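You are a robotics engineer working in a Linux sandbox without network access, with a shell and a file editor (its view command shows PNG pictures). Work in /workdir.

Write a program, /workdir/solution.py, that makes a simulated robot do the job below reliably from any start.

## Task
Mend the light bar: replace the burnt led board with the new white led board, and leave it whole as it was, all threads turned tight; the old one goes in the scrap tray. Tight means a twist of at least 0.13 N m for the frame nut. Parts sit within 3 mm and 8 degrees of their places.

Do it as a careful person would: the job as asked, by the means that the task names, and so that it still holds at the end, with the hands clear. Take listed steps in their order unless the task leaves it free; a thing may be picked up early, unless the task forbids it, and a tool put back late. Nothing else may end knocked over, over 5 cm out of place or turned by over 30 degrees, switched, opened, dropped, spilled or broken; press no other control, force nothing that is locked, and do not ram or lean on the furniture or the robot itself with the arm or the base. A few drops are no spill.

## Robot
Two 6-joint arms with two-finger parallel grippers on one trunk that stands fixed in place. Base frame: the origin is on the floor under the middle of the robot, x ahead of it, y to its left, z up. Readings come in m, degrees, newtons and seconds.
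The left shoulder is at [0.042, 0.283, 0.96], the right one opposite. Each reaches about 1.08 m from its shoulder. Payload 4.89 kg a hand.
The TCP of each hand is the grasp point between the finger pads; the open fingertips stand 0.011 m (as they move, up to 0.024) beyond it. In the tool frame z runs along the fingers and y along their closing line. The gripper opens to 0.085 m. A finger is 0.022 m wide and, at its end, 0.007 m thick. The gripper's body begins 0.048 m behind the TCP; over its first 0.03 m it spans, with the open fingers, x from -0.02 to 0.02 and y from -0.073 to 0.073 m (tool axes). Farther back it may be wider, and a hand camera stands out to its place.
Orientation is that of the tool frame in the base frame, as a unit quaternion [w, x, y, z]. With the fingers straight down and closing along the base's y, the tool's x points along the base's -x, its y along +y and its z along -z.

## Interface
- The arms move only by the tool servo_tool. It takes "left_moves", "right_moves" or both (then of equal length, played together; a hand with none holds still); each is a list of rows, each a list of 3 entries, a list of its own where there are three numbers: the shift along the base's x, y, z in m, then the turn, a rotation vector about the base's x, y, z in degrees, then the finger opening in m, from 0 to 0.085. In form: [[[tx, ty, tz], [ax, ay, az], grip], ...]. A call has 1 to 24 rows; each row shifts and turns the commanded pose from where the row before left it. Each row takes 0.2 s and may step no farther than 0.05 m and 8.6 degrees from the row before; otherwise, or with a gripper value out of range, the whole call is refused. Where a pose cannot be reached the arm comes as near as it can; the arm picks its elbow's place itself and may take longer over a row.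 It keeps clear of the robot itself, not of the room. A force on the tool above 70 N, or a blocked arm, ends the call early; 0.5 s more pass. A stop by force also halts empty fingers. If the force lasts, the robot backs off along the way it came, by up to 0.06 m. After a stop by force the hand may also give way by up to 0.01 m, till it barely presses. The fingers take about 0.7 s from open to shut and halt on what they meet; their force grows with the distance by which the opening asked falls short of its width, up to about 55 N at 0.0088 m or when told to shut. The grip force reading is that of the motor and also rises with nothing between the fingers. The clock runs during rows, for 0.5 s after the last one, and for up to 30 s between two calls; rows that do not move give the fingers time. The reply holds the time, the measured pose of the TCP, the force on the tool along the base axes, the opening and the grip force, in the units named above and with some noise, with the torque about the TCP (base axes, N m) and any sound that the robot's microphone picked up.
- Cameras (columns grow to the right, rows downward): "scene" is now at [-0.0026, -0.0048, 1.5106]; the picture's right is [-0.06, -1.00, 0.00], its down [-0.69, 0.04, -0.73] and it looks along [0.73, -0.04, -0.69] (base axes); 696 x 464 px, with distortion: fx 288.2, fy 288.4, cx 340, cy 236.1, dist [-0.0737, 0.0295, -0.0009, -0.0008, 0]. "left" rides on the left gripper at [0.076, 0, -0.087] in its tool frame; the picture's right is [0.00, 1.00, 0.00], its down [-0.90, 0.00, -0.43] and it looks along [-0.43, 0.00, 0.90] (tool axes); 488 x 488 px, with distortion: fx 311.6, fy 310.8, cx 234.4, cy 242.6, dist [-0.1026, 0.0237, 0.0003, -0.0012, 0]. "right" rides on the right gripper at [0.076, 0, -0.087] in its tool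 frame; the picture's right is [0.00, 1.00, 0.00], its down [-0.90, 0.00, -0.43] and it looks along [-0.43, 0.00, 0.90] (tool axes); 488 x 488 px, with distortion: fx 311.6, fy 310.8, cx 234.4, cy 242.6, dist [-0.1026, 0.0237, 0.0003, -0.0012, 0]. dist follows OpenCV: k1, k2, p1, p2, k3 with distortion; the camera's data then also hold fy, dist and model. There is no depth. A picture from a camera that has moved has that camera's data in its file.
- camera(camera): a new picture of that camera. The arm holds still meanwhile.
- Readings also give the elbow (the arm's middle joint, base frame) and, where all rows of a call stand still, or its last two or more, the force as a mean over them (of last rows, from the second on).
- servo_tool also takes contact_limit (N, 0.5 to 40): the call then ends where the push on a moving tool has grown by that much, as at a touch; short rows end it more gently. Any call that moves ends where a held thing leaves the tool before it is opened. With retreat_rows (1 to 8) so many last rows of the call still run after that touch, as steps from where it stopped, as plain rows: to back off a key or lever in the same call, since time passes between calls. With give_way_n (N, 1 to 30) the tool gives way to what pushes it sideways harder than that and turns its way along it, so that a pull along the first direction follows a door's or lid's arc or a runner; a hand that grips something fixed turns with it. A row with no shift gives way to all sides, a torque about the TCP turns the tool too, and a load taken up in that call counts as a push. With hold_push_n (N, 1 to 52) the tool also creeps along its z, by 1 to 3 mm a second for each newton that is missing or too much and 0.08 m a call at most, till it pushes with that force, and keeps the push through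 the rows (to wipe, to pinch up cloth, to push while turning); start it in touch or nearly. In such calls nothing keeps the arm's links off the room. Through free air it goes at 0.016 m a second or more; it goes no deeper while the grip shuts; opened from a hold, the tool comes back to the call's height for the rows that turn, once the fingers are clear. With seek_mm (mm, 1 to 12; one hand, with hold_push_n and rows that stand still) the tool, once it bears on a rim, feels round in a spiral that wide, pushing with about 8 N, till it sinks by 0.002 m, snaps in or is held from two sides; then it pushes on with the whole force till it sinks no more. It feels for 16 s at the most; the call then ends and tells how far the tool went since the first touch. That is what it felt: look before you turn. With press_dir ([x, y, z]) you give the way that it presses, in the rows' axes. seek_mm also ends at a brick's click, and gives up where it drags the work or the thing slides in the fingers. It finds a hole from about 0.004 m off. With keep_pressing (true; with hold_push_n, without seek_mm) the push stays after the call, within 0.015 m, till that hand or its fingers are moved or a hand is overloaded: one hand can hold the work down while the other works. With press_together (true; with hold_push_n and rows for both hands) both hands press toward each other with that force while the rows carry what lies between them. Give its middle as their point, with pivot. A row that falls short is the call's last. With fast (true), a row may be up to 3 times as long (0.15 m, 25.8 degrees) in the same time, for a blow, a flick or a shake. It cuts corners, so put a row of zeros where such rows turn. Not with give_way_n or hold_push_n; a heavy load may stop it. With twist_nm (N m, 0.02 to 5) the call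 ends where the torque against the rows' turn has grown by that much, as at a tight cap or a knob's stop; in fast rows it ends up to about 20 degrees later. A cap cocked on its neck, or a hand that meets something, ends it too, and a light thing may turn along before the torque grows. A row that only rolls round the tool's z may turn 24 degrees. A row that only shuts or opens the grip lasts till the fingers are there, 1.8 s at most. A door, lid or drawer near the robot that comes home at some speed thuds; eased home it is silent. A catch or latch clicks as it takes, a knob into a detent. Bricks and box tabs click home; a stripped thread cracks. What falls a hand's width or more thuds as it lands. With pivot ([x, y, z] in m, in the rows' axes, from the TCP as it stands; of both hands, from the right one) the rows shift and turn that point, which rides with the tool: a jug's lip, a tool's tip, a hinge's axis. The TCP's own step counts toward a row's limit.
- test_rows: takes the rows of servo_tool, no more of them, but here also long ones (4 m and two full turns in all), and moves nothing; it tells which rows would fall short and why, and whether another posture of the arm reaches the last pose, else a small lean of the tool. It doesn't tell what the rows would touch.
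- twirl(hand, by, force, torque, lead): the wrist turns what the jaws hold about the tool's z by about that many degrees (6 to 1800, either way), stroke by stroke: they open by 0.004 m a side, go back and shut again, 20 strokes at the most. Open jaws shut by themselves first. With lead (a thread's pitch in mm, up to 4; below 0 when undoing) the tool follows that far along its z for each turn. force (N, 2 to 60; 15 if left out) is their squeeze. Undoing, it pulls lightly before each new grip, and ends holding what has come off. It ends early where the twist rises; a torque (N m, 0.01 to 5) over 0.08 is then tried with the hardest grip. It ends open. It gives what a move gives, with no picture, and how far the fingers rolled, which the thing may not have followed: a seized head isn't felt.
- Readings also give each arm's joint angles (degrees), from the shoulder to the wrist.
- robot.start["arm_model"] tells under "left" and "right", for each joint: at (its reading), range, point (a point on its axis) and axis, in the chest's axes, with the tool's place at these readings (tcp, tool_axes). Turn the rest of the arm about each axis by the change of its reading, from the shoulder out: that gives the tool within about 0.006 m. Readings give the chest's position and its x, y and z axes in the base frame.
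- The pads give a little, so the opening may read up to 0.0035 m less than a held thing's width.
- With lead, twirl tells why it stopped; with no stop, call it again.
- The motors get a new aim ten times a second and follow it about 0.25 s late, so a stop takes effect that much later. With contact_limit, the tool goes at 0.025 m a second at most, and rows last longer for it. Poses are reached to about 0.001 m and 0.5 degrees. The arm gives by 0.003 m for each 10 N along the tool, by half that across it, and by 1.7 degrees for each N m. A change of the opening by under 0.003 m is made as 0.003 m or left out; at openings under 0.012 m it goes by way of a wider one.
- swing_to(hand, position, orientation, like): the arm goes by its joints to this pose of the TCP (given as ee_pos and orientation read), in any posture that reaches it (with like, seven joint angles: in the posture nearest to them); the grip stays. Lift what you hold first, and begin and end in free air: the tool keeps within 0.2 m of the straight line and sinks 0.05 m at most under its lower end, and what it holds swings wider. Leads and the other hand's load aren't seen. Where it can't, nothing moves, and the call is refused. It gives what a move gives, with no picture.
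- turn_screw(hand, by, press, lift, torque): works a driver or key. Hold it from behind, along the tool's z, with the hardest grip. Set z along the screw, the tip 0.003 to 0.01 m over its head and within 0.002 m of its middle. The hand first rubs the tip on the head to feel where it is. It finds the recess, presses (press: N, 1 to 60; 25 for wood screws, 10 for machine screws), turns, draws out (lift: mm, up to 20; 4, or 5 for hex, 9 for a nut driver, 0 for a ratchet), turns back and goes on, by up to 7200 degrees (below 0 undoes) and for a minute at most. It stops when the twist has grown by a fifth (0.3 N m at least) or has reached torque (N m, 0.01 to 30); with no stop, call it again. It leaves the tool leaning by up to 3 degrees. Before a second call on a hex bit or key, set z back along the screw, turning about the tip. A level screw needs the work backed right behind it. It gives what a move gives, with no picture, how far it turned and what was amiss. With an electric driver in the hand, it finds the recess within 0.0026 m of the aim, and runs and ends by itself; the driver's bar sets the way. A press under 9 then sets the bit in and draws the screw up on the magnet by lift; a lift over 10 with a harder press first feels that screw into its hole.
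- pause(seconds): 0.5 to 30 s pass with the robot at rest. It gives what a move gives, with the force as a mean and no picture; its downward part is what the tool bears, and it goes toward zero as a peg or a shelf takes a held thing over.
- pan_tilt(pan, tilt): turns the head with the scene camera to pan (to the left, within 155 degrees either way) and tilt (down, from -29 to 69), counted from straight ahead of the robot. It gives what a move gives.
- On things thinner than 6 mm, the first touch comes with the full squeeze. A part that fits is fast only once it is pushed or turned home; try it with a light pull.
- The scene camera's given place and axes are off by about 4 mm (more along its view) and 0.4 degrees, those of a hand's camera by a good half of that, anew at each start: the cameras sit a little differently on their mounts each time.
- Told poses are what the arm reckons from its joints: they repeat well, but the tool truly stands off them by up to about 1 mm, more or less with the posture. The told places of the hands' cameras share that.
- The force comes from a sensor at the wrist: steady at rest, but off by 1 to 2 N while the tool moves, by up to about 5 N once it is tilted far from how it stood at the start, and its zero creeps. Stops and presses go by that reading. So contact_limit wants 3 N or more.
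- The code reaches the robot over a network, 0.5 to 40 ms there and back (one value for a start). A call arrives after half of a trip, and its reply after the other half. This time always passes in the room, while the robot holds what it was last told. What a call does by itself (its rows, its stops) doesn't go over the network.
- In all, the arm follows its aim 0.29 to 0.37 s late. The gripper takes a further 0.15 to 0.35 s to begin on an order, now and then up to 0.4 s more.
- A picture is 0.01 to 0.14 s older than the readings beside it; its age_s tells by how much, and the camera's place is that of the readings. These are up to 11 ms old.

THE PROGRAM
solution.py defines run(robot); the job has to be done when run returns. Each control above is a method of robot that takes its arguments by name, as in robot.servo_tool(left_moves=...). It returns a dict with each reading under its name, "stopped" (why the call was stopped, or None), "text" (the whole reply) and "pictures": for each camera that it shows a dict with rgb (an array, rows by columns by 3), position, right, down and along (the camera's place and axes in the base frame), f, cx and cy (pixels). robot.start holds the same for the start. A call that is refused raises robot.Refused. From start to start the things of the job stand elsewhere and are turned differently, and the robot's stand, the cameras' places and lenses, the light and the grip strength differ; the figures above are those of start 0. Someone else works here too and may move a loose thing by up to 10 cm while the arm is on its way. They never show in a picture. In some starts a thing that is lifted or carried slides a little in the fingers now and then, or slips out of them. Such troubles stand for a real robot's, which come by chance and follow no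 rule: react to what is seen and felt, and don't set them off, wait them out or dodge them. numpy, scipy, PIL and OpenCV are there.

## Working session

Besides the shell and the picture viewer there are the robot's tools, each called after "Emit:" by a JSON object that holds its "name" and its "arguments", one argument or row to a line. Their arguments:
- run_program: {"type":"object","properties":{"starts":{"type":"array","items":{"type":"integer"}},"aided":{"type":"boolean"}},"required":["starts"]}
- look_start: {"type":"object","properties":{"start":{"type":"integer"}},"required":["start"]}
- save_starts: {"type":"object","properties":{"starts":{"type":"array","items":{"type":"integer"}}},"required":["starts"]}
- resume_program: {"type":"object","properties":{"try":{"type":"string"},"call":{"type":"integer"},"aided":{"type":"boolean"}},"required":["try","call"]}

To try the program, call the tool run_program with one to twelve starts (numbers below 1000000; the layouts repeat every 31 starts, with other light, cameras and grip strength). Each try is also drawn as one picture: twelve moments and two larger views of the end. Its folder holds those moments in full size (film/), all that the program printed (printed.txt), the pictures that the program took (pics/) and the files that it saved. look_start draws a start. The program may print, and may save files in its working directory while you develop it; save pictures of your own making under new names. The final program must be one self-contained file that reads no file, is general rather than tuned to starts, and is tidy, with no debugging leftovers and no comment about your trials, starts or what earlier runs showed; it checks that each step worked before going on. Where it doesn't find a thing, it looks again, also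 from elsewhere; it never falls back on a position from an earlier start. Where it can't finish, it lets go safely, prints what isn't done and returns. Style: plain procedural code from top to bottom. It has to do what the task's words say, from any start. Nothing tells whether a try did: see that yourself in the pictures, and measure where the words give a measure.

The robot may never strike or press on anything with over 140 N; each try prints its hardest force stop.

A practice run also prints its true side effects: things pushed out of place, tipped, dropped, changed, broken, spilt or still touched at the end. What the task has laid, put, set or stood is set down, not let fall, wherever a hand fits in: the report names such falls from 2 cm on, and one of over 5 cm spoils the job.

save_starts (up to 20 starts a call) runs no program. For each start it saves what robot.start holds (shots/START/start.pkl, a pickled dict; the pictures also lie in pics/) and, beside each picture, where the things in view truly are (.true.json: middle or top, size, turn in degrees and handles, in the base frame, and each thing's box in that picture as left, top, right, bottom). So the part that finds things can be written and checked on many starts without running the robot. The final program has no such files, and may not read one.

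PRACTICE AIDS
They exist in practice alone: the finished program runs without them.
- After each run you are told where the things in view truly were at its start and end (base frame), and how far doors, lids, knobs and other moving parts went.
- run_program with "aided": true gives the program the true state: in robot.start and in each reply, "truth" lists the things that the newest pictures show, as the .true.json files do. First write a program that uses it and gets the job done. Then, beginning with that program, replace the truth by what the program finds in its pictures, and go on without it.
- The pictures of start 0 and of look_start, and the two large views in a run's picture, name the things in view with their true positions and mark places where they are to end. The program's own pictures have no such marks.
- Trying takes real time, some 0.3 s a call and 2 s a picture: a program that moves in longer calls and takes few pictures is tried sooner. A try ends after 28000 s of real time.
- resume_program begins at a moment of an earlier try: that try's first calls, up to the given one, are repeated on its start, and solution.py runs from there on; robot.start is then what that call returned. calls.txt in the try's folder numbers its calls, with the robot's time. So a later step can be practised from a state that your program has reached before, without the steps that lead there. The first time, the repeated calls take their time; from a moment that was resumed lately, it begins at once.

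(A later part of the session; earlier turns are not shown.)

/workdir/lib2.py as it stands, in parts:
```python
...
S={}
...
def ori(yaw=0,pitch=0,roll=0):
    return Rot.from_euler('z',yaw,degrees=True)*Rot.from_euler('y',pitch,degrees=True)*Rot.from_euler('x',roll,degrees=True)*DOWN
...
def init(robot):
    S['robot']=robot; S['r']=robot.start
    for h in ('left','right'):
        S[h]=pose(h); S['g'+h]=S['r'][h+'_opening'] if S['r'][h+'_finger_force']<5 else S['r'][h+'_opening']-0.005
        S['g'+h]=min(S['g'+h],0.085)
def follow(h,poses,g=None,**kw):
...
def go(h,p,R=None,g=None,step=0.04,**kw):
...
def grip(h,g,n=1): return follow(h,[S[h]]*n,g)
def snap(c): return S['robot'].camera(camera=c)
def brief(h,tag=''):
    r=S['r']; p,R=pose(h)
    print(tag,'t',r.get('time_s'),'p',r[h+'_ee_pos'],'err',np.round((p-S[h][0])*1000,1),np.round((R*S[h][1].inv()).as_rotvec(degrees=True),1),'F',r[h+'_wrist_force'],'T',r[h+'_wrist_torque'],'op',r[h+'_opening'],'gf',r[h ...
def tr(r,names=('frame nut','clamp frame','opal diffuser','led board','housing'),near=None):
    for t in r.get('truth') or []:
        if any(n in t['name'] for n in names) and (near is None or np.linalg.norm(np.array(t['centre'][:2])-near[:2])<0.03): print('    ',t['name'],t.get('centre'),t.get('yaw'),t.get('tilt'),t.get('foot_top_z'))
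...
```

```bash
cd /workdir; head -22 runs/014_start13/printed.txt | cut -c1-170; tail -2 runs/014_start13/calls.txt; cat lib2.py > solution.py; cat >> solution.py <<'E'
def run(robot):
    init(robot)
    h='left'; th=10
    p,R=S[h]; H=p+R.apply([0,0,0.0204])
    def turn(a,**kw):
        p,R=S[h]; n=int(np.ceil(abs(a)/1.0))
        P=[]
        for i in range(n):
            Q=Rot.from_euler('z',a*(i+1)/n,degrees=True); P.append((H+Q.apply(p-H),Q*R))
        return follow(h,P,**kw)
    grip(h,0.029); turn(24); turn(20); grip(h,0.029,3); brief(h,'open')
    grip(h,0.0); grip(h,0,3); brief(h,'shut')
    for k in range(16):
        turn(-3); brief(h,'turn %d'%(3*k+3)); 
        if k%3==2: tr(snap(h),('nut',),H)
        if S['r']['left_wrist_torque'][2]**2>0.45**2: break
    print([l for l in S['r']['text'].split('\n') if 'sound' in l])
E
```

```text
 t 241.1 p [0.9182, 0.0577, 0.8341] err [0.  0.6 0.5] [0.2 0.2 0.2] F [0.6, -0.2, -0.9] T [0.03, 0.06, -0.04] op 0.0297 gf 0.0 el 25.8 
lift t 243.7 p [0.9181, 0.0576, 0.8414] err [-0.1  0.5 -0.2] [ 0.  -0.3  0.1] F [0.4, -0.2, -1.1] T [0.02, 0.03, -0.03] op 0.0199 gf 22.3 el 26.6 
     frame nut [0.92, 0.054, 0.815] -96.0 0 [0.805, 0.826]
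     light bar housing [0.92, 0.14, 0.779] -90.0 0 [0.76, 0.798]
down [0.002, 0] t 246.8 p [0.9193, 0.0575, 0.8344] err [0. 0. 0.] [0. 0. 0.] F [-1.3, 0.1, -0.2] T [0.09, 0.04, -0.02] op 0.0199 gf 23.1 el 26.5 stopped in row 7 (left ha
     frame nut [0.921, 0.054, 0.808] -98.0 1 [0.798, 0.819]
down [0, 0.0015] t 249.9 p [0.9184, 0.0578, 0.8342] err [0. 0. 0.] [0. 0. 0.] F [-0.7, -0.4, -0.2] T [0.11, -0.01, -0.02] op 0.0199 gf 22.6 el 26.1 stopped in row 7 (left
     frame nut [0.921, 0.054, 0.808] -98.0 0 [0.797, 0.819]
down [0.001, 0.0005] t 253.0 p [0.9195, 0.0581, 0.8349] err [0. 0. 0.] [0. 0. 0.] F [-0.5, 0.6, 0.1] T [0.02, -0.01, -0.03] op 0.0199 gf 22.1 el 25.8 stopped in row 7 (le
     frame nut [0.921, 0.054, 0.808] -97.0 1 [0.798, 0.819]
down t 258.6 p [0.9178, 0.0526, 0.8351] err [0. 0. 0.] [0. 0. 0.] F [-0.4, -1.0, 0.0] T [0.15, -0.07, 0.01] op 0.0199 gf 22.3 el 19.1 stopped in row 6 (left hand): the fo
turned 1 t 262.8 p [0.9191, 0.0585, 0.8345] err [-0.1  0.9 -0.2] [-0.2  0.1 -0. ] F [-1.9, 0.1, 0.4] T [0.04, 0.08, 0.0] op 0.0199 gf 22.2 el 26.2 
     frame nut [0.921, 0.055, 0.808] -97.0 0 [0.797, 0.818]
turned 2 t 270.9 p [0.9194, 0.0578, 0.8346] err [0.2 0.2 0.1] [-0.1  0.  -0.2] F [-0.6, -0.1, 0.0] T [0.15, -0.11, 0.01] op 0.0207 gf 29.2 el 25.7 
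     frame nut [0.921, 0.055, 0.808] 173.0 0 [0.797, 0.818]
turned 3 t 279.0 p [0.9194, 0.0576, 0.8338] err [ 0.2 -0.  -0.5] [-0.1 -0.   0. ] F [0.8, -0.2, 0.1] T [0.02, 0.04, 0.0] op 0.0199 gf 21.8 el 25.7 
turned 4 t 287.2 p [0.9194, 0.0575, 0.8335] err [ 0.2 -0.1 -0.6] [-0.1  0.1  0.2] F [0.5, -0.1, -0.2] T [0.16, -0.05, 0.02] op 0.0207 gf 29.0 el 25.8 
turned 5 t 295.3 p [0.9192, 0.0575, 0.8333] err [ 0.  -0.1 -0.6] [-0.3 -0.1  0. ] F [0.8, -0.1, -0.6] T [0.05, 0.03, 0.0] op 0.0199 gf 22.0 el 26.1 
turned 6 t 304.6 p [0.9196, 0.0575, 0.8332] err [ 0.4 -0.1 -0.5] [-0.  -0.1 -0.3] F [-1.2, -0.5, 0.0] T [0.05, 0.04, 0.0] op 0.0207 gf 29.2 el 25.7 
turned 7 t 313.3 p [0.9194, 0.0578, 0.8333] err [ 0.2  0.2 -0.2] [-0.   0.1 -0. ] F [-1.8, 1.0, 0.4] T [0.02, 0.15, 0.0] op 0.0199 gf 22.0 el 25.4 
     frame nut [0.921, 0.054, 0.807] 84.0 0 [0.796, 0.817]
turned 8 t 322.2 p [0.9197, 0.0575, 0.833] err [ 0.5 -0.1 -0.3] [-0.1  0.  -0. ] F [-0.9, -0.7, -1.0] T [0.08, 0.07, -0.01] op 0.0207 gf 28.4 el 25.6 
240 448.0 s servo_tool
241 448.0 s camera
```

Emit:
{"name": "resume_program", "arguments": {
  "try": "014_start13",
  "call": 240,
  "aided": true
}}

```text
start 13: the program ran to its end; ended at 483 s after 27 calls; force stops 0; side effects: lightbar nut1 is still touched; picture: runs/015_start13/film.png
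truly, at the start (base frame, m): white led board middle [0.826, -0.188, 0.772], turned 88.0 degrees; opal diffuser middle [0.92, 0.14, 0.791], turned -90.0 degrees; clamp frame middle [0.92, 0.14, 0.788], turned -90.0 degrees; frame nut middle [0.92, 0.226, 0.803], turned -90.0 degrees; frame nut middle [0.92, 0.054, 0.803], turned -90.0 degrees; lightbar scrap top [0.818, 0.015, 0.764], turned 84.0 degrees; scrap tray middle [0.818, 0.015, 0.773], turned 84.0 degrees
truly, at the end (base frame, m): white led board middle [0.826, -0.188, 0.772], turned 88.0 degrees; opal diffuser middle [0.92, 0.141, 0.791], turned -90.0 degrees; clamp frame middle [0.92, 0.141, 0.788], turned -90.0 degrees; frame nut middle [0.921, 0.227, 0.803], turned -90.0 degrees; frame nut middle [0.92, 0.055, 0.803], turned 77.0 degrees; lightbar scrap top [0.818, 0.015, 0.764], turned 84.0 degrees; light bar housing middle [0.92, 0.141, 0.779], turned -90.0 degrees; light bar board middle [0.875, 0.14, 0.759], turned -90.0 degrees; scrap tray middle [0.818, 0.015, 0.773], turned 84.0 degrees; light bar leaflet middle [1.076, 0.14, 0.883], turned -90.0 degrees; computer mouse middle [1.15, -0.135, 0.769], turned -84.0 degrees; stylus middle [1.066, -0.25, 0.753], turned -78.0 degrees; sticky notes middle [1.07, 0.41, 0.755], turned -97.0 degrees; water bottle middle [1.27, -0.16, 0.856], turned -90.0 degrees; lid middle [1.27, -0.16, 0.96], turned -90.0 degrees
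172, 0.0544, 0.8303] err [-0.4 -0.2 -0.1] [ 0.  -0.   0.3] F [0.4, -1.5, -0.5] T [0.2, 0.02, 0.13] op 0.0199 gf 49.5 el 28.6 
turn 9 t 466.7 p [0.9172, 0.0545, 0.8303] err [-0.4 -0.3 -0.1] [0.1 0.  0.3] F [0.7, -2.1, -0.9] T [0.28, 0.03, 0.1] op 0.0199 gf 49.9 el 29.2 
     frame nut [0.92, 0.055, 0.803] 110.0 0 [0.793, 0.814]
turn 12 t 468.0 p [0.9172, 0.0546, 0.8303] err [-0.4 -0.4 -0.1] [ 0.1 -0.   0.4] F [0.1, -0.8, -0.9] T [0.05, 0.06, 0.16] op 0.0199 gf 49.5 el 29.6 
turn 15 t 469.2 p [0.9171, 0.0547, 0.8303] err [-0.5 -0.5 -0.1] [ 0.1 -0.   0.4] F [0.7, -0.6, -0.7] T [0.09, -0.03, 0.17] op 0.0199 gf 49.5 el 30.0 
turn 18 t 470.4 p [0.917, 0.0549, 0.8303] err [-0.6 -0.5 -0.1] [0.2 0.1 0.3] F [0.2, -1.1, -0.7] T [0.2, -0.04, 0.16] op 0.0199 gf 50.0 el 30.3 
     frame nut [0.92, 0.055, 0.803] 102.0 0 [0.793, 0.814]
turn 21 t 471.6 p [0.9171, 0.055, 0.8302] err [-0.5 -0.6 -0.2] [0.3 0.2 0.7] F [-0.4, -0.7, -0.8] T [0.11, -0.06, 0.17] op 0.0199 gf 49.7 el 30.4 
turn 24 t 472.9 p [0.9171, 0.0551, 0.8302] err [-0.5 -0.7 -0.2] [0.2 0.1 0.6] F [0.1, -1.1, -0.6] T [0.29, 0.01, 0.17] op 0.0199 gf 49.2 el 30.7 
turn 27 t 474.1 p [0.9173, 0.0552, 0.8303] err [-0.4 -0.8 -0.1] [ 0.3 -0.   0.3] F [-2.9, -0.2, -1.1] T [0.09, 0.04, 0.24] op 0.0199 gf 50.2 el 31.1 
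     frame nut [0.92, 0.055, 0.803] 95.0 0 [0.793, 0.814]
turn 30 t 475.3 p [0.9171, 0.0554, 0.8302] err [-0.7 -0.8 -0.2] [ 0.3 -0.1  0.4] F [-0.3, -3.6, -0.9] T [0.19, 0.0, 0.25] op 0.0199 gf 49.9 el 31.5 
turn 33 t 476.5 p [0.9172, 0.0557, 0.8302] err [-0.7 -0.7 -0.2] [0.2 0.  0.7] F [0.3, -4.6, -0.6] T [0.06, -0.04, 0.22] op 0.0199 gf 49.8 el 31.4 
turn 36 t 477.7 p [0.9174, 0.0558, 0.8303] err [-0.6 -0.8 -0.1] [-0.1  0.2  0.5] F [-0.2, -4.2, -0.8] T [0.11, -0.03, 0.31] op 0.0199 gf 50.1 el 31.2 
     frame nut [0.92, 0.055, 0.804] 87.0 0 [0.793, 0.814]
turn 39 t 479.0 p [0.9176, 0.0559, 0.8303] err [-0.5 -0.9 -0.1] [-0.1  0.3  0.6] F [-3.3, -3.5, -0.9] T [-0.13, 0.13, 0.28] op 0.0199 gf 49.6 el 31.1 
turn 42 t 480.2 p [0.9176, 0.0561, 0.8303] err [-0.6 -0.9 -0.1] [-0.2  0.1  0.9] F [-0.4, -4.9, -0.5] T [0.07, 0.02, 0.32] op 0.0199 gf 49.9 el 31.3 
turn 45 t 481.4 p [0.9179, 0.0561, 0.8303] err [-0.4 -1.  -0.1] [-0.3  0.3  0.9] F [-1.9, -4.0, -0.9] T [-0.04, 0.1, 0.31] op 0.0199 gf 49.6 el 30.7 
     frame nut [0.92, 0.055, 0.804] 79.0 0 [0.793, 0.814]
turn 48 t 482.6 p [0.9177, 0.0561, 0.8303] err [-0.7 -1.1 -0.1] [-0.3  0.1  0.9] F [-3.0, -3.7, -0.4] T [0.08, 0.03, 0.43] op 0.0204 gf 49.8 el 30.7 
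[]
```

```bash
cd /workdir
python3 - <<'E'
import json,numpy as np,cv2,glob
from PIL import Image
fs=sorted(glob.glob('runs/006_start0/pics/*left.png'))[1:6]; print(fs)
M=Image.new('RGB',(1952,2*880))
for k,f in enumerate([fs[0],fs[3]]):
    im=np.array(Image.open(f).convert('RGB'))
    im=(255*(im/255.)**0.55).astype(np.uint8)
    im=cv2.resize(im,None,fx=4,fy=4,interpolation=cv2.INTER_CUBIC)
    c=json.load(open(f[:-3]+'json'))
    op,ext=[(0.0853,0.011),(0.0204,0.0244)][k]
    al=np.array([-0.43,0,0.903]); rt=np.array([0,1,0]); dn=np.cross(al,rt); R=np.array([rt,dn,al]); C=np.array([0.076,0,-0.087])
    K=np.array([[c['f'],0,c['cx']],[0,c['fy'],c['cy']],[0,0,1]])
    for s in (-1,1):
        P=np.array([[x,s*(op/2+y),ext-z] for x in(-0.011,0.011) for y in (0,0.007) for z in (0,0.0375)])
        uv=cv2.projectPoints((P-C)@R.T,np.zeros(3),np.zeros(3),K,np.array(c['dist']))[0][:,0]
        for u in uv: cv2.circle(im,(int((u[0]+.5)*4),int((u[1]+.5)*4)),4,(255,0,0),-1)
    M.paste(Image.fromarray(im[268*4:]),(0,880*k))
M.save('a.png')
E
```

```text
['runs/006_start0/pics/006_left.png', 'runs/006_start0/pics/012_left.png', 'runs/006_start0/pics/018_left.png', 'runs/006_start0/pics/024_left.png', 'runs/006_start0/pics/030_left.png']
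```

View /workdir/a.png

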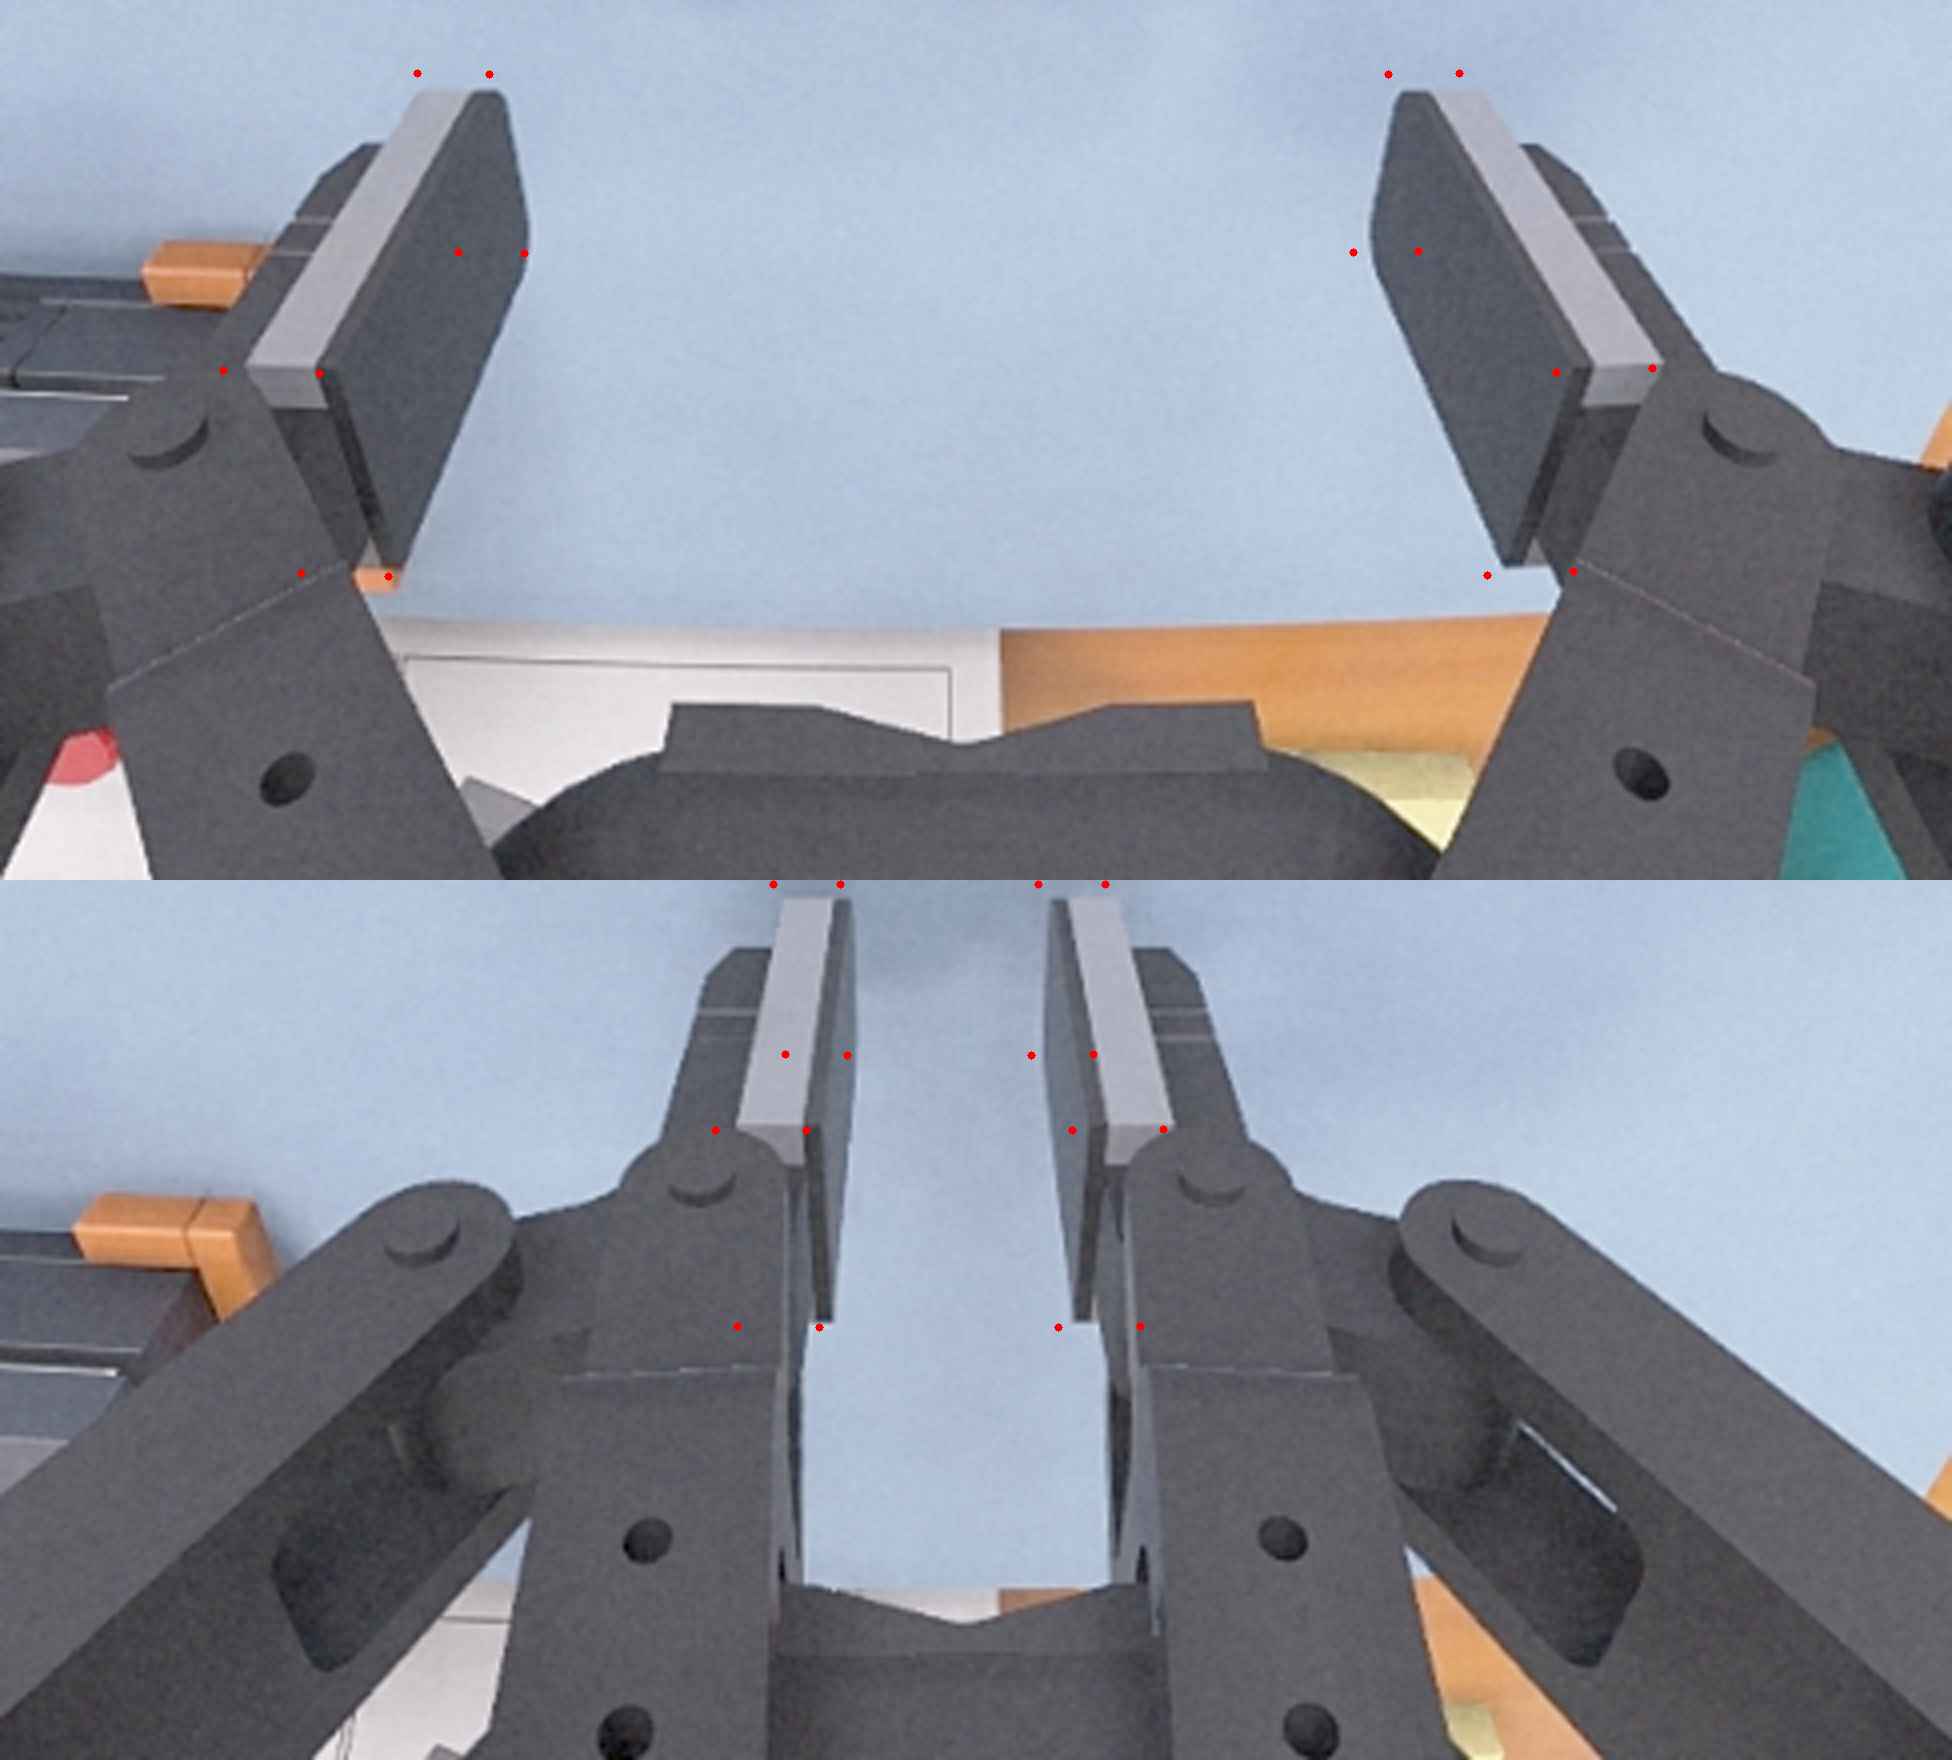

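```bash
cd /workdir; python3 - <<'E'
import pickle,numpy as np
from scipy.spatial.transform import Rotation as Rot
for s in range(0,31,3):
    d=pickle.load(open(f'shots/{s}/start.pkl','rb'))
    o=[]
    for h in ('left','right'):
        q=d[h+'_orientation']; R=Rot.from_quat([*q[1:],q[0]]).as_matrix(); c=d['pictures'][h]
        o+=[np.round(R.T@(c['position']-d[h+'_ee_pos']),4),np.round(R.T@c['along'],3),c['f'],c['cx'],c['cy'],c['dist'][:2],c['rgb'].shape[:2]]
    c=d['pictures']['scene']
    print(s,*o[:7],'|',*o[7:10],'|',c['f'],c['rgb'].shape[:2],c['position'])
E
cat lib2.py > solution.py; cat >> solution.py <<'E'
import pickle
def run(robot):
    init(robot)
    T={t['name']:t for t in robot.start['truth']}
    c=np.array(T['clamp frame']['centre']); w=np.array(T['white led board']['centre'])
    D=[]
    def shot(h,tag):
        r=snap(h); D.append(dict(tag=tag,cam=h,pic=r['pictures'][h],truth=r['truth'],read={k:v for k,v in S['r'].items() if k not in('pictures','truth')}))
    go('left',[0.5,0.45,1.05]); go('right',[0.5,-0.45,1.05]); shot('scene','scene')
    h='left'
    go(h,[c[0]-0.08,c[1]+0.05,0.97],ori(0)); shot(h,'survey')
    go(h,[c[0]-0.11,c[1]+0.25,0.82],ori(0,8)); shot(h,'fingers')
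    go(h,[c[0]-0.11,c[1]+0.25,0.82],ori(0,8),g=0.03); grip(h,0.03); shot(h,'fingers30')
    for yaw,pitch in ((0,0),(-45,0),(-90,0),(45,0),(90,0),(0,-25)):
        go(h,[c[0]-(0.01 if pitch==0 else 0.04),c[1]+0.03,0.87],ori(yaw,pitch),g=0.07); shot(h,'bar')
    go(h,[c[0]-0.07,c[1]+0.2,0.87],ori(0),g=0.03)
    go(h,[c[0]-0.07,c[1]+0.2,0.80],ori(0),g=0.02)
    go(h,[c[0]-0.07,c[1]+0.2,0.77],ori(0),step=0.002,contact_limit=3); brief(h,'touch'); shot(h,'touch')
    go(h,[c[0]-0.07,c[1]+0.2,0.87],ori(0),g=0.03)
    for yaw in (0,90,-90):
        go(h,[c[0],c[1]+0.086,0.85],ori(yaw),g=0.03); shot(h,'nut')
    go(h,[c[0],c[1]+0.086,0.9],ori(0)); go('left',[0.5,0.45,1.05],ori(0))
    h='right'
    go(h,[c[0]-0.09,c[1]-0.24,0.99],ori(0)); shot(h,'survey')
    go(h,[c[0]-0.11,c[1]-0.25,0.86],ori(0,8)); shot(h,'fingers')
    for yaw,pitch in ((0,0),(-60,0),(60,0),(0,-25)):
        go(h,[w[0]-(0.01 if pitch==0 else 0.04),w[1],0.85],ori(yaw,pitch),g=0.03); shot(h,'board')
    go(h,[c[0]-0.03,c[1]-0.25,0.87],ori(0,-10)); shot(h,'tray')
    pickle.dump(dict(D=D,start=robot.start),open('data.pkl','wb'))
E
```

```text
0 [ 0.076  -0.0002 -0.0868] [-0.43  -0.     0.903] 311.6 234.4 242.6 [-0.1026  0.0237] (488, 488) | [ 0.0765 -0.0005 -0.0874] [-0.43  -0.001  0.903] 311.6 | 288.2 (464, 696) [-0.0026 -0.0048  1.5106]
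3 [ 0.076   0.0001 -0.0868] [-0.43   0.001  0.903] 311.6 234.4 242.6 [-0.1026  0.0237] (488, 488) | [ 0.0747 -0.0005 -0.0874] [-0.429  0.001  0.903] 311.6 | 387.2 (464, 696) [-1.300e-03 -2.300e-03  1.513e+00]
6 [ 0.0755 -0.0001 -0.087 ] [-0.429  0.002  0.903] 311.6 234.4 242.6 [-0.1026  0.0237] (488, 488) | [ 0.0768  0.0007 -0.0878] [-0.429  0.001  0.903] 311.6 | 324.6 (464, 696) [-0.0025 -0.0115  1.5119]
9 [ 0.0755  0.0001 -0.0868] [-0.431  0.     0.903] 311.6 234.4 242.6 [-0.1026  0.0237] (488, 488) | [ 0.0769 -0.0004 -0.0876] [-0.431 -0.002  0.903] 311.6 | 389.8 (464, 696) [-0.0023 -0.0081  1.5117]
12 [ 0.0757  0.0002 -0.0868] [-0.43  -0.002  0.903] 311.6 234.4 242.6 [-0.1026  0.0237] (488, 488) | [ 0.0761 -0.001  -0.0873] [-0.43  -0.002  0.903] 311.6 | 347.6 (464, 696) [-1.000e-04  1.130e-02  1.517e+00]
15 [ 0.0755 -0.0001 -0.0867] [-0.429  0.     0.903] 311.6 234.4 242.6 [-0.1026  0.0237] (488, 488) | [ 0.0763  0.001  -0.0877] [-0.429  0.001  0.903] 311.6 | 321.1 (464, 696) [-0.0133 -0.0324  1.5039]
18 [ 0.0757 -0.0001 -0.0864] [-0.431 -0.001  0.902] 311.6 234.4 242.6 [-0.1026  0.0237] (488, 488) | [ 0.0751  0.0007 -0.0875] [-0.43  -0.     0.903] 311.6 | 340.9 (464, 696) [7.0000e-04 1.9300e-02 1.5224e+00]
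21 [ 0.0756  0.0003 -0.0866] [-0.431 -0.     0.902] 311.6 234.4 242.6 [-0.1026  0.0237] (488, 488) | [ 0.0759 -0.0014 -0.0875] [-0.431 -0.001  0.902] 311.6 | 333.3 (464, 696) [-0.0033 -0.0117  1.5106]
24 [ 0.0754 -0.0002 -0.0866] [-0.432  0.001  0.902] 311.6 234.4 242.6 [-0.1026  0.0237] (488, 488) | [ 0.0769  0.0009 -0.0877] [-0.431  0.001  0.902] 311.6 | 358.3 (464, 696) [-4.1000e-03 -7.0000e-04  1.5077e+00]
27 [ 0.0761 -0.0001 -0.0866] [-0.43   0.001  0.903] 311.6 234.4 242.6 [-0.1026  0.0237] (488, 488) | [ 0.0748 -0.0006 -0.0875] [-0.43   0.     0.903] 311.6 | 339.6 (464, 696) [8.0000e-04 1.2900e-02 1.5196e+00]
30 [ 0.0758  0.0001 -0.0869] [-0.43  -0.002  0.903] 311.6 234.4 242.6 [-0.1026  0.0237] (488, 488) | [ 0.0745 -0.0012 -0.0875] [-0.431 -0.001  0.902] 311.6 | 329.0 (464, 696) [-0.002  -0.0148  1.5142]
```

Emit:
{"name": "run_program", "arguments": {
  "starts": [0,1,5,14,21,27,28,22],
  "aided": true
}}

```text
start 0: the program ran to its end; ended at 63 s after 49 calls; force stops 0; side effects: none; picture: runs/016_start0/film.png
truly, at the start (base frame, m): white led board middle [0.717, -0.17, 0.775], turned -90.0 degrees; opal diffuser middle [0.82, 0.09, 0.791], turned -90.0 degrees; clamp frame middle [0.82, 0.09, 0.788], turned -90.0 degrees; frame nut middle [0.82, 0.176, 0.803], turned -90.0 degrees; frame nut middle [0.82, 0.004, 0.803], turned -90.0 degrees; lightbar scrap top [0.822, -0.165, 0.764], turned -90.0 degrees; scrap tray middle [0.822, -0.165, 0.773], turned -90.0 degrees; light bar board middle [0.775, 0.09, 0.759], turned -90.0 degrees
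truly, at the end (base frame, m): white led board middle [0.717, -0.17, 0.775], turned -90.0 degrees; opal diffuser middle [0.82, 0.09, 0.791], turned -90.0 degrees; clamp frame middle [0.82, 0.09, 0.788], turned -90.0 degrees; frame nut middle [0.82, 0.176, 0.803], turned -90.0 degrees; frame nut middle [0.82, 0.004, 0.803], turned -90.0 degrees; lightbar scrap top [0.822, -0.165, 0.764], turned -90.0 degrees; scrap tray middle [0.822, -0.165, 0.773], turned -90.0 degrees; stylus middle [0.966, -0.3, 0.753], turned -78.0 degrees; light bar housing middle [0.82, 0.09, 0.779], turned -90.0 degrees; light bar board middle [0.775, 0.09, 0.759], turned -90.0 degrees; computer mouse middle [1.05, -0.185, 0.769], turned -84.0 degrees; light bar leaflet middle [0.976, 0.09, 0.883], turned -90.0 degrees; water bottle middle [1.17, -0.21, 0.856], turned -90.0 degrees
truly, parts that move: near light switch turns from -12 (shut) to 12 (open) degrees: 12 at the start, 12 to 12 on the way, 12 at the end
touch t 33.2 p [0.7499, 0.2904, 0.7846] err [0. 0. 0.] [0. 0. 0.] F [-0.5, -0.2, 0.4] T [0.02, -0.09, 0.01] op 0.0204 gf 0.0 el 87.1 stopped in row 10 (left hand): the force on the tool changed

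start 1: the program ran to its end; ended at 68 s after 49 calls; force stops 0; side effects: none; picture: runs/016_start1/film.png
truly, at the start (base frame, m): white led board middle [0.659, -0.134, 0.772], turned -71.0 degrees; opal diffuser middle [0.77, 0.04, 0.791], turned -90.0 degrees; clamp frame middle [0.77, 0.04, 0.788], turned -90.0 degrees; frame nut middle [0.77, 0.126, 0.803], turned -90.0 degrees; frame nut middle [0.77, -0.046, 0.803], turned -90.0 degrees; lightbar scrap top [0.772, -0.215, 0.764], turned -90.0 degrees; light bar board middle [0.725, 0.04, 0.759], turned -90.0 degrees; scrap tray middle [0.772, -0.215, 0.773], turned -90.0 degrees; light bar housing middle [0.77, 0.04, 0.779], turned -90.0 degrees
truly, at the end (base frame, m): white led board middle [0.659, -0.134, 0.772], turned -71.0 degrees; opal diffuser middle [0.77, 0.04, 0.791], turned -90.0 degrees; clamp frame middle [0.77, 0.04, 0.788], turned -90.0 degrees; frame nut middle [0.77, 0.126, 0.803], turned -90.0 degrees; frame nut middle [0.77, -0.046, 0.803], turned -90.0 degrees; lightbar scrap top [0.772, -0.215, 0.764], turned -90.0 degrees; scrap tray middle [0.772, -0.215, 0.773], turned -90.0 degrees; stylus middle [0.916, -0.35, 0.753], turned -78.0 degrees; light bar housing middle [0.77, 0.04, 0.779], turned -90.0 degrees; light bar board middle [0.725, 0.04, 0.759], turned -90.0 degrees; computer mouse middle [1.0, -0.235, 0.769], turned -84.0 degrees; light bar leaflet middle [0.926, 0.04, 0.883], turned -90.0 degrees; water bottle middle [1.12, -0.26, 0.856], turned -90.0 degrees; lid middle [1.12, -0.26, 0.96], turned -90.0 degrees
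truly, parts that move: near light switch turns from -12 (shut) to 12 (open) degrees: 12 at the start, 12 to 12 on the way, 12 at the end
touch t 33.5 p [0.7005, 0.2405, 0.7839] err [0. 0. 0.] [0. 0. 0.] F [-0.3, -0.1, 0.8] T [0.01, -0.03, 0.0] op 0.0195 gf 0.0 el 94.4 stopped in row 10 (left hand): the force on the tool changed

start 5: the program ran to its end; ended at 66 s after 49 calls; force stops 0; side effects: none; picture: runs/016_start5/film.png
truly, at the start (base frame, m): white led board middle [0.715, -0.14, 0.771], turned 87.0 degrees; opal diffuser middle [0.82, 0.19, 0.791], turned -90.0 degrees; clamp frame middle [0.82, 0.19, 0.788], turned -90.0 degrees; frame nut middle [0.82, 0.276, 0.803], turned -90.0 degrees; frame nut middle [0.82, 0.104, 0.803], turned -90.0 degrees; lightbar scrap top [0.822, -0.065, 0.764], turned -90.0 degrees; light bar board middle [0.775, 0.19, 0.759], turned -90.0 degrees; light bar housing middle [0.82, 0.19, 0.779], turned -90.0 degrees; scrap tray middle [0.822, -0.065, 0.773], turned -90.0 degrees
truly, at the end (base frame, m): white led board middle [0.715, -0.14, 0.771], turned 87.0 degrees; opal diffuser middle [0.82, 0.19, 0.791], turned -90.0 degrees; clamp frame middle [0.82, 0.19, 0.788], turned -90.0 degrees; frame nut middle [0.82, 0.276, 0.803], turned -90.0 degrees; frame nut middle [0.82, 0.104, 0.803], turned -90.0 degrees; lightbar scrap top [0.822, -0.065, 0.764], turned -90.0 degrees; scrap tray middle [0.822, -0.065, 0.773], turned -90.0 degrees; stylus middle [0.966, -0.2, 0.753], turned -78.0 degrees; light bar housing middle [0.82, 0.19, 0.779], turned -90.0 degrees; light bar board middle [0.775, 0.19, 0.759], turned -90.0 degrees; computer mouse middle [1.05, -0.085, 0.769], turned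 -84.0 degrees; light bar leaflet middle [0.976, 0.19, 0.883], turned -90.0 degrees; water bottle middle [1.17, -0.11, 0.856], turned -90.0 degrees
truly, parts that move: near light switch turns from -12 (shut) to 12 (open) degrees: 12 at the start, 12 to 12 on the way, 12 at the end; right clamp knob turns from 0 (shut) to 120 (open) degrees: 0 at the start, 0 to 0 on the way, 0 at the end
touch t 32.4 p [0.7496, 0.3901, 0.784] err [0. 0. 0.] [0. 0. 0.] F [0.0, -0.4, 1.1] T [0.07, 0.0, 0.01] op 0.02 gf 0.2 el 89.4 stopped in row 11 (left hand): the force on the tool changed

start 14: the program ran to its end; ended at 65 s after 49 calls; force stops 0; side effects: none; picture: runs/016_start14/film.png
truly, at the start (base frame, m): white led board middle [0.682, -0.119, 0.769], turned 82.0 degrees; opal diffuser middle [0.82, 0.09, 0.791], turned -90.0 degrees; clamp frame middle [0.82, 0.09, 0.788], turned -90.0 degrees; frame nut middle [0.82, 0.176, 0.803], turned -90.0 degrees; frame nut middle [0.82, 0.004, 0.803], turned -90.0 degrees; lightbar scrap top [0.822, -0.165, 0.764], turned -90.0 degrees; light bar board middle [0.775, 0.09, 0.759], turned -90.0 degrees; light bar housing middle [0.82, 0.09, 0.779], turned -90.0 degrees; scrap tray middle [0.822, -0.165, 0.773], turned -90.0 degrees
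truly, at the end (base frame, m): white led board middle [0.682, -0.119, 0.769], turned 82.0 degrees; opal diffuser middle [0.82, 0.09, 0.791], turned -90.0 degrees; clamp frame middle [0.82, 0.09, 0.788], turned -90.0 degrees; frame nut middle [0.82, 0.176, 0.803], turned -90.0 degrees; frame nut middle [0.82, 0.004, 0.803], turned -90.0 degrees; lightbar scrap top [0.822, -0.165, 0.764], turned -90.0 degrees; scrap tray middle [0.822, -0.165, 0.773], turned -90.0 degrees; stylus middle [0.966, -0.3, 0.753], turned -78.0 degrees; light bar housing middle [0.82, 0.09, 0.779], turned -90.0 degrees; light bar board middle [0.775, 0.09, 0.759], turned -90.0 degrees; computer mouse middle [1.05, -0.185, 0.769], turned -84.0 degrees; light bar leaflet middle [0.976, 0.09, 0.883], turned -90.0 degrees; water bottle middle [1.17, -0.21, 0.856], turned -90.0 degrees
truly, parts that move: near dimmer dial turns from -120 (shut) to 120 (open) degrees: 0 at the start, 0 to 0 on the way, 0 at the end
touch t 34.2 p [0.7498, 0.2906, 0.7846] err [0. 0. 0.] [0. 0. 0.] F [-0.2, 0.1, 1.5] T [-0.02, -0.02, 0.0] op 0.0201 gf 0.1 el 87.2 stopped in row 11 (left hand): the force on the tool changed

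start 21: the program ran to its end; ended at 66 s after 49 calls; force stops 0; side effects: none; picture: runs/016_start21/film.png
truly, at the start (base frame, m): white led board middle [0.692, -0.232, 0.772], turned -107.0 degrees; opal diffuser middle [0.82, 0.04, 0.791], turned -90.0 degrees; clamp frame middle [0.82, 0.04, 0.788], turned -90.0 degrees; frame nut middle [0.82, 0.126, 0.803], turned -90.0 degrees; frame nut middle [0.82, -0.046, 0.803], turned -90.0 degrees; lightbar scrap top [0.822, -0.215, 0.764], turned -90.0 degrees; scrap tray middle [0.822, -0.215, 0.773], turned -90.0 degrees; light bar board middle [0.775, 0.04, 0.759], turned -90.0 degrees; stylus middle [0.966, -0.35, 0.753], turned -78.0 degrees; light bar housing middle [0.82, 0.04, 0.779], turned -90.0 degrees
truly, at the end (base frame, m): white led board middle [0.692, -0.232, 0.772], turned -107.0 degrees; opal diffuser middle [0.82, 0.04, 0.791], turned -90.0 degrees; clamp frame middle [0.82, 0.04, 0.788], turned -90.0 degrees; frame nut middle [0.82, 0.126, 0.803], turned -90.0 degrees; frame nut middle [0.82, -0.046, 0.803], turned -90.0 degrees; lightbar scrap top [0.822, -0.215, 0.764], turned -90.0 degrees; scrap tray middle [0.822, -0.215, 0.773], turned -90.0 degrees; stylus middle [0.966, -0.35, 0.753], turned -78.0 degrees; light bar housing middle [0.82, 0.04, 0.779], turned -90.0 degrees; light bar board middle [0.775, 0.04, 0.759], turned -90.0 degrees; computer mouse middle [1.05, -0.235, 0.769], turned -84.0 degrees; light bar leaflet middle [0.976, 0.04, 0.883], turned -90.0 degrees; water bottle middle [1.17, -0.26, 0.856], turned -90.0 degrees; lid middle [1.17, -0.26, 0.96], turned -90.0 degrees
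truly, parts that move: near dimmer dial turns from -120 (shut) to 120 (open) degrees: 0 at the start, 0 to 0 on the way, 0 at the end; near light switch turns from -12 (shut) to 12 (open) degrees: 12 at the start, 12 to 12 on the way, 12 at the end
touch t 32.6 p [0.75, 0.2401, 0.7847] err [0. 0. 0.] [0. 0. 0.] F [0.0, 0.1, 0.9] T [0.0, 0.02, 0.02] op 0.0204 gf 0.0 el 84.7 stopped in row 10 (left hand): the force on the tool changed

start 27: the program ran to its end; ended at 68 s after 49 calls; force stops 0; side effects: none; picture: runs/016_start27/film.png
truly, at the start (base frame, m): white led board middle [0.767, -0.22, 0.775], turned -90.0 degrees; opal diffuser middle [0.87, 0.04, 0.791], turned -90.0 degrees; clamp frame middle [0.87, 0.04, 0.788], turned -90.0 degrees; frame nut middle [0.87, 0.126, 0.803], turned -90.0 degrees; frame nut middle [0.87, -0.046, 0.803], turned -90.0 degrees; lightbar scrap top [0.849, -0.186, 0.764], turned -93.0 degrees; scrap tray middle [0.849, -0.186, 0.773], turned -93.0 degrees
truly, at the end (base frame, m): white led board middle [0.767, -0.22, 0.775], turned -90.0 degrees; opal diffuser middle [0.87, 0.04, 0.791], turned -90.0 degrees; clamp frame middle [0.87, 0.04, 0.788], turned -90.0 degrees; frame nut middle [0.87, 0.126, 0.803], turned -90.0 degrees; frame nut middle [0.87, -0.046, 0.803], turned -90.0 degrees; lightbar scrap top [0.849, -0.186, 0.764], turned -93.0 degrees; scrap tray middle [0.849, -0.186, 0.773], turned -93.0 degrees; stylus middle [1.016, -0.35, 0.753], turned -78.0 degrees; light bar housing middle [0.87, 0.04, 0.779], turned -90.0 degrees; light bar board middle [0.825, 0.04, 0.759], turned -90.0 degrees; computer mouse middle [1.1, -0.235, 0.769], turned -84.0 degrees; light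 bar leaflet middle [1.026, 0.04, 0.883], turned -90.0 degrees; water bottle middle [1.22, -0.26, 0.856], turned -90.0 degrees; lid middle [1.22, -0.26, 0.96], turned -90.0 degrees
touch t 33.3 p [0.8001, 0.24, 0.7841] err [0. 0. 0.] [0. 0. 0.] F [-0.3, 0.4, 1.1] T [-0.07, 0.03, 0.02] op 0.02 gf 0.0 el 74.0 stopped in row 10 (left hand): the force on the tool changed

start 28: the program ran to its end; ended at 67 s after 49 calls; force stops 0; side effects: none; picture: runs/016_start28/film.png
truly, at the start (base frame, m): white led board middle [0.707, -0.174, 0.773], turned -73.0 degrees; opal diffuser middle [0.82, 0.14, 0.791], turned -90.0 degrees; clamp frame middle [0.82, 0.14, 0.788], turned -90.0 degrees; frame nut middle [0.82, 0.226, 0.803], turned -90.0 degrees; frame nut middle [0.82, 0.054, 0.803], turned -90.0 degrees; lightbar scrap top [0.822, -0.115, 0.764], turned -90.0 degrees; scrap tray middle [0.822, -0.115, 0.773], turned -90.0 degrees; light bar board middle [0.775, 0.14, 0.759], turned -90.0 degrees; light bar housing middle [0.82, 0.14, 0.779], turned -90.0 degrees
truly, at the end (base frame, m): white led board middle [0.707, -0.174, 0.773], turned -73.0 degrees; opal diffuser middle [0.82, 0.14, 0.791], turned -90.0 degrees; clamp frame middle [0.82, 0.14, 0.788], turned -90.0 degrees; frame nut middle [0.82, 0.226, 0.803], turned -90.0 degrees; frame nut middle [0.82, 0.054, 0.803], turned -90.0 degrees; lightbar scrap top [0.822, -0.115, 0.764], turned -90.0 degrees; scrap tray middle [0.822, -0.115, 0.773], turned -90.0 degrees; stylus middle [0.966, -0.25, 0.753], turned -78.0 degrees; light bar housing middle [0.82, 0.14, 0.779], turned -90.0 degrees; light bar board middle [0.775, 0.14, 0.759], turned -90.0 degrees;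 computer mouse middle [1.05, -0.135, 0.769], turned -84.0 degrees; light bar leaflet middle [0.976, 0.14, 0.883], turned -90.0 degrees; water bottle middle [1.17, -0.16, 0.856], turned -90.0 degrees
touch t 32.4 p [0.7499, 0.3405, 0.7847] err [0. 0. 0.] [0. 0. 0.] F [0.1, -0.4, 1.5] T [0.05, -0.02, -0.01] op 0.0195 gf 0.1 el 88.5 stopped in row 11 (left hand): the force on the tool changed

start 22: the program ran to its end; ended at 65 s after 49 calls; force stops 0; side effects: none; picture: runs/016_start22/film.png
truly, at the start (base frame, m): white led board middle [0.634, -0.11, 0.769], turned 89.0 degrees; opal diffuser middle [0.77, 0.19, 0.791], turned -90.0 degrees; clamp frame middle [0.77, 0.19, 0.788], turned -90.0 degrees; frame nut middle [0.77, 0.276, 0.803], turned -90.0 degrees; frame nut middle [0.77, 0.104, 0.803], turned -90.0 degrees; lightbar scrap top [0.772, -0.065, 0.764], turned -90.0 degrees; light bar board middle [0.725, 0.19, 0.759], turned -90.0 degrees; light bar housing middle [0.77, 0.19, 0.779], turned -90.0 degrees; scrap tray middle [0.772, -0.065, 0.773], turned -90.0 degrees
truly, at the end (base frame, m): white led board middle [0.634, -0.11, 0.769], turned 89.0 degrees; opal diffuser middle [0.77, 0.19, 0.791], turned -90.0 degrees; clamp frame middle [0.77, 0.19, 0.788], turned -90.0 degrees; frame nut middle [0.77, 0.276, 0.803], turned -90.0 degrees; frame nut middle [0.77, 0.104, 0.803], turned -90.0 degrees; lightbar scrap top [0.772, -0.065, 0.764], turned -90.0 degrees; scrap tray middle [0.772, -0.065, 0.773], turned -90.0 degrees; stylus middle [0.916, -0.2, 0.753], turned -78.0 degrees; light bar housing middle [0.77, 0.19, 0.779], turned -90.0 degrees; light bar board middle [0.725, 0.19, 0.759], turned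 -90.0 degrees; computer mouse middle [1.0, -0.085, 0.769], turned -84.0 degrees; light bar leaflet middle [0.926, 0.19, 0.883], turned -90.0 degrees; water bottle middle [1.12, -0.11, 0.856], turned -90.0 degrees
truly, parts that move: near light switch turns from -12 (shut) to 12 (open) degrees: 12 at the start, 12 to 12 on the way, 12 at the end
touch t 31.4 p [0.7002, 0.3903, 0.7839] err [0. 0. 0.] [0. 0. 0.] F [-0.2, -0.8, 1.0] T [0.1, 0.0, 0.01] op 0.02 gf 0.0 el 99.2 stopped in row 10 (left hand): the force on the tool changed
```

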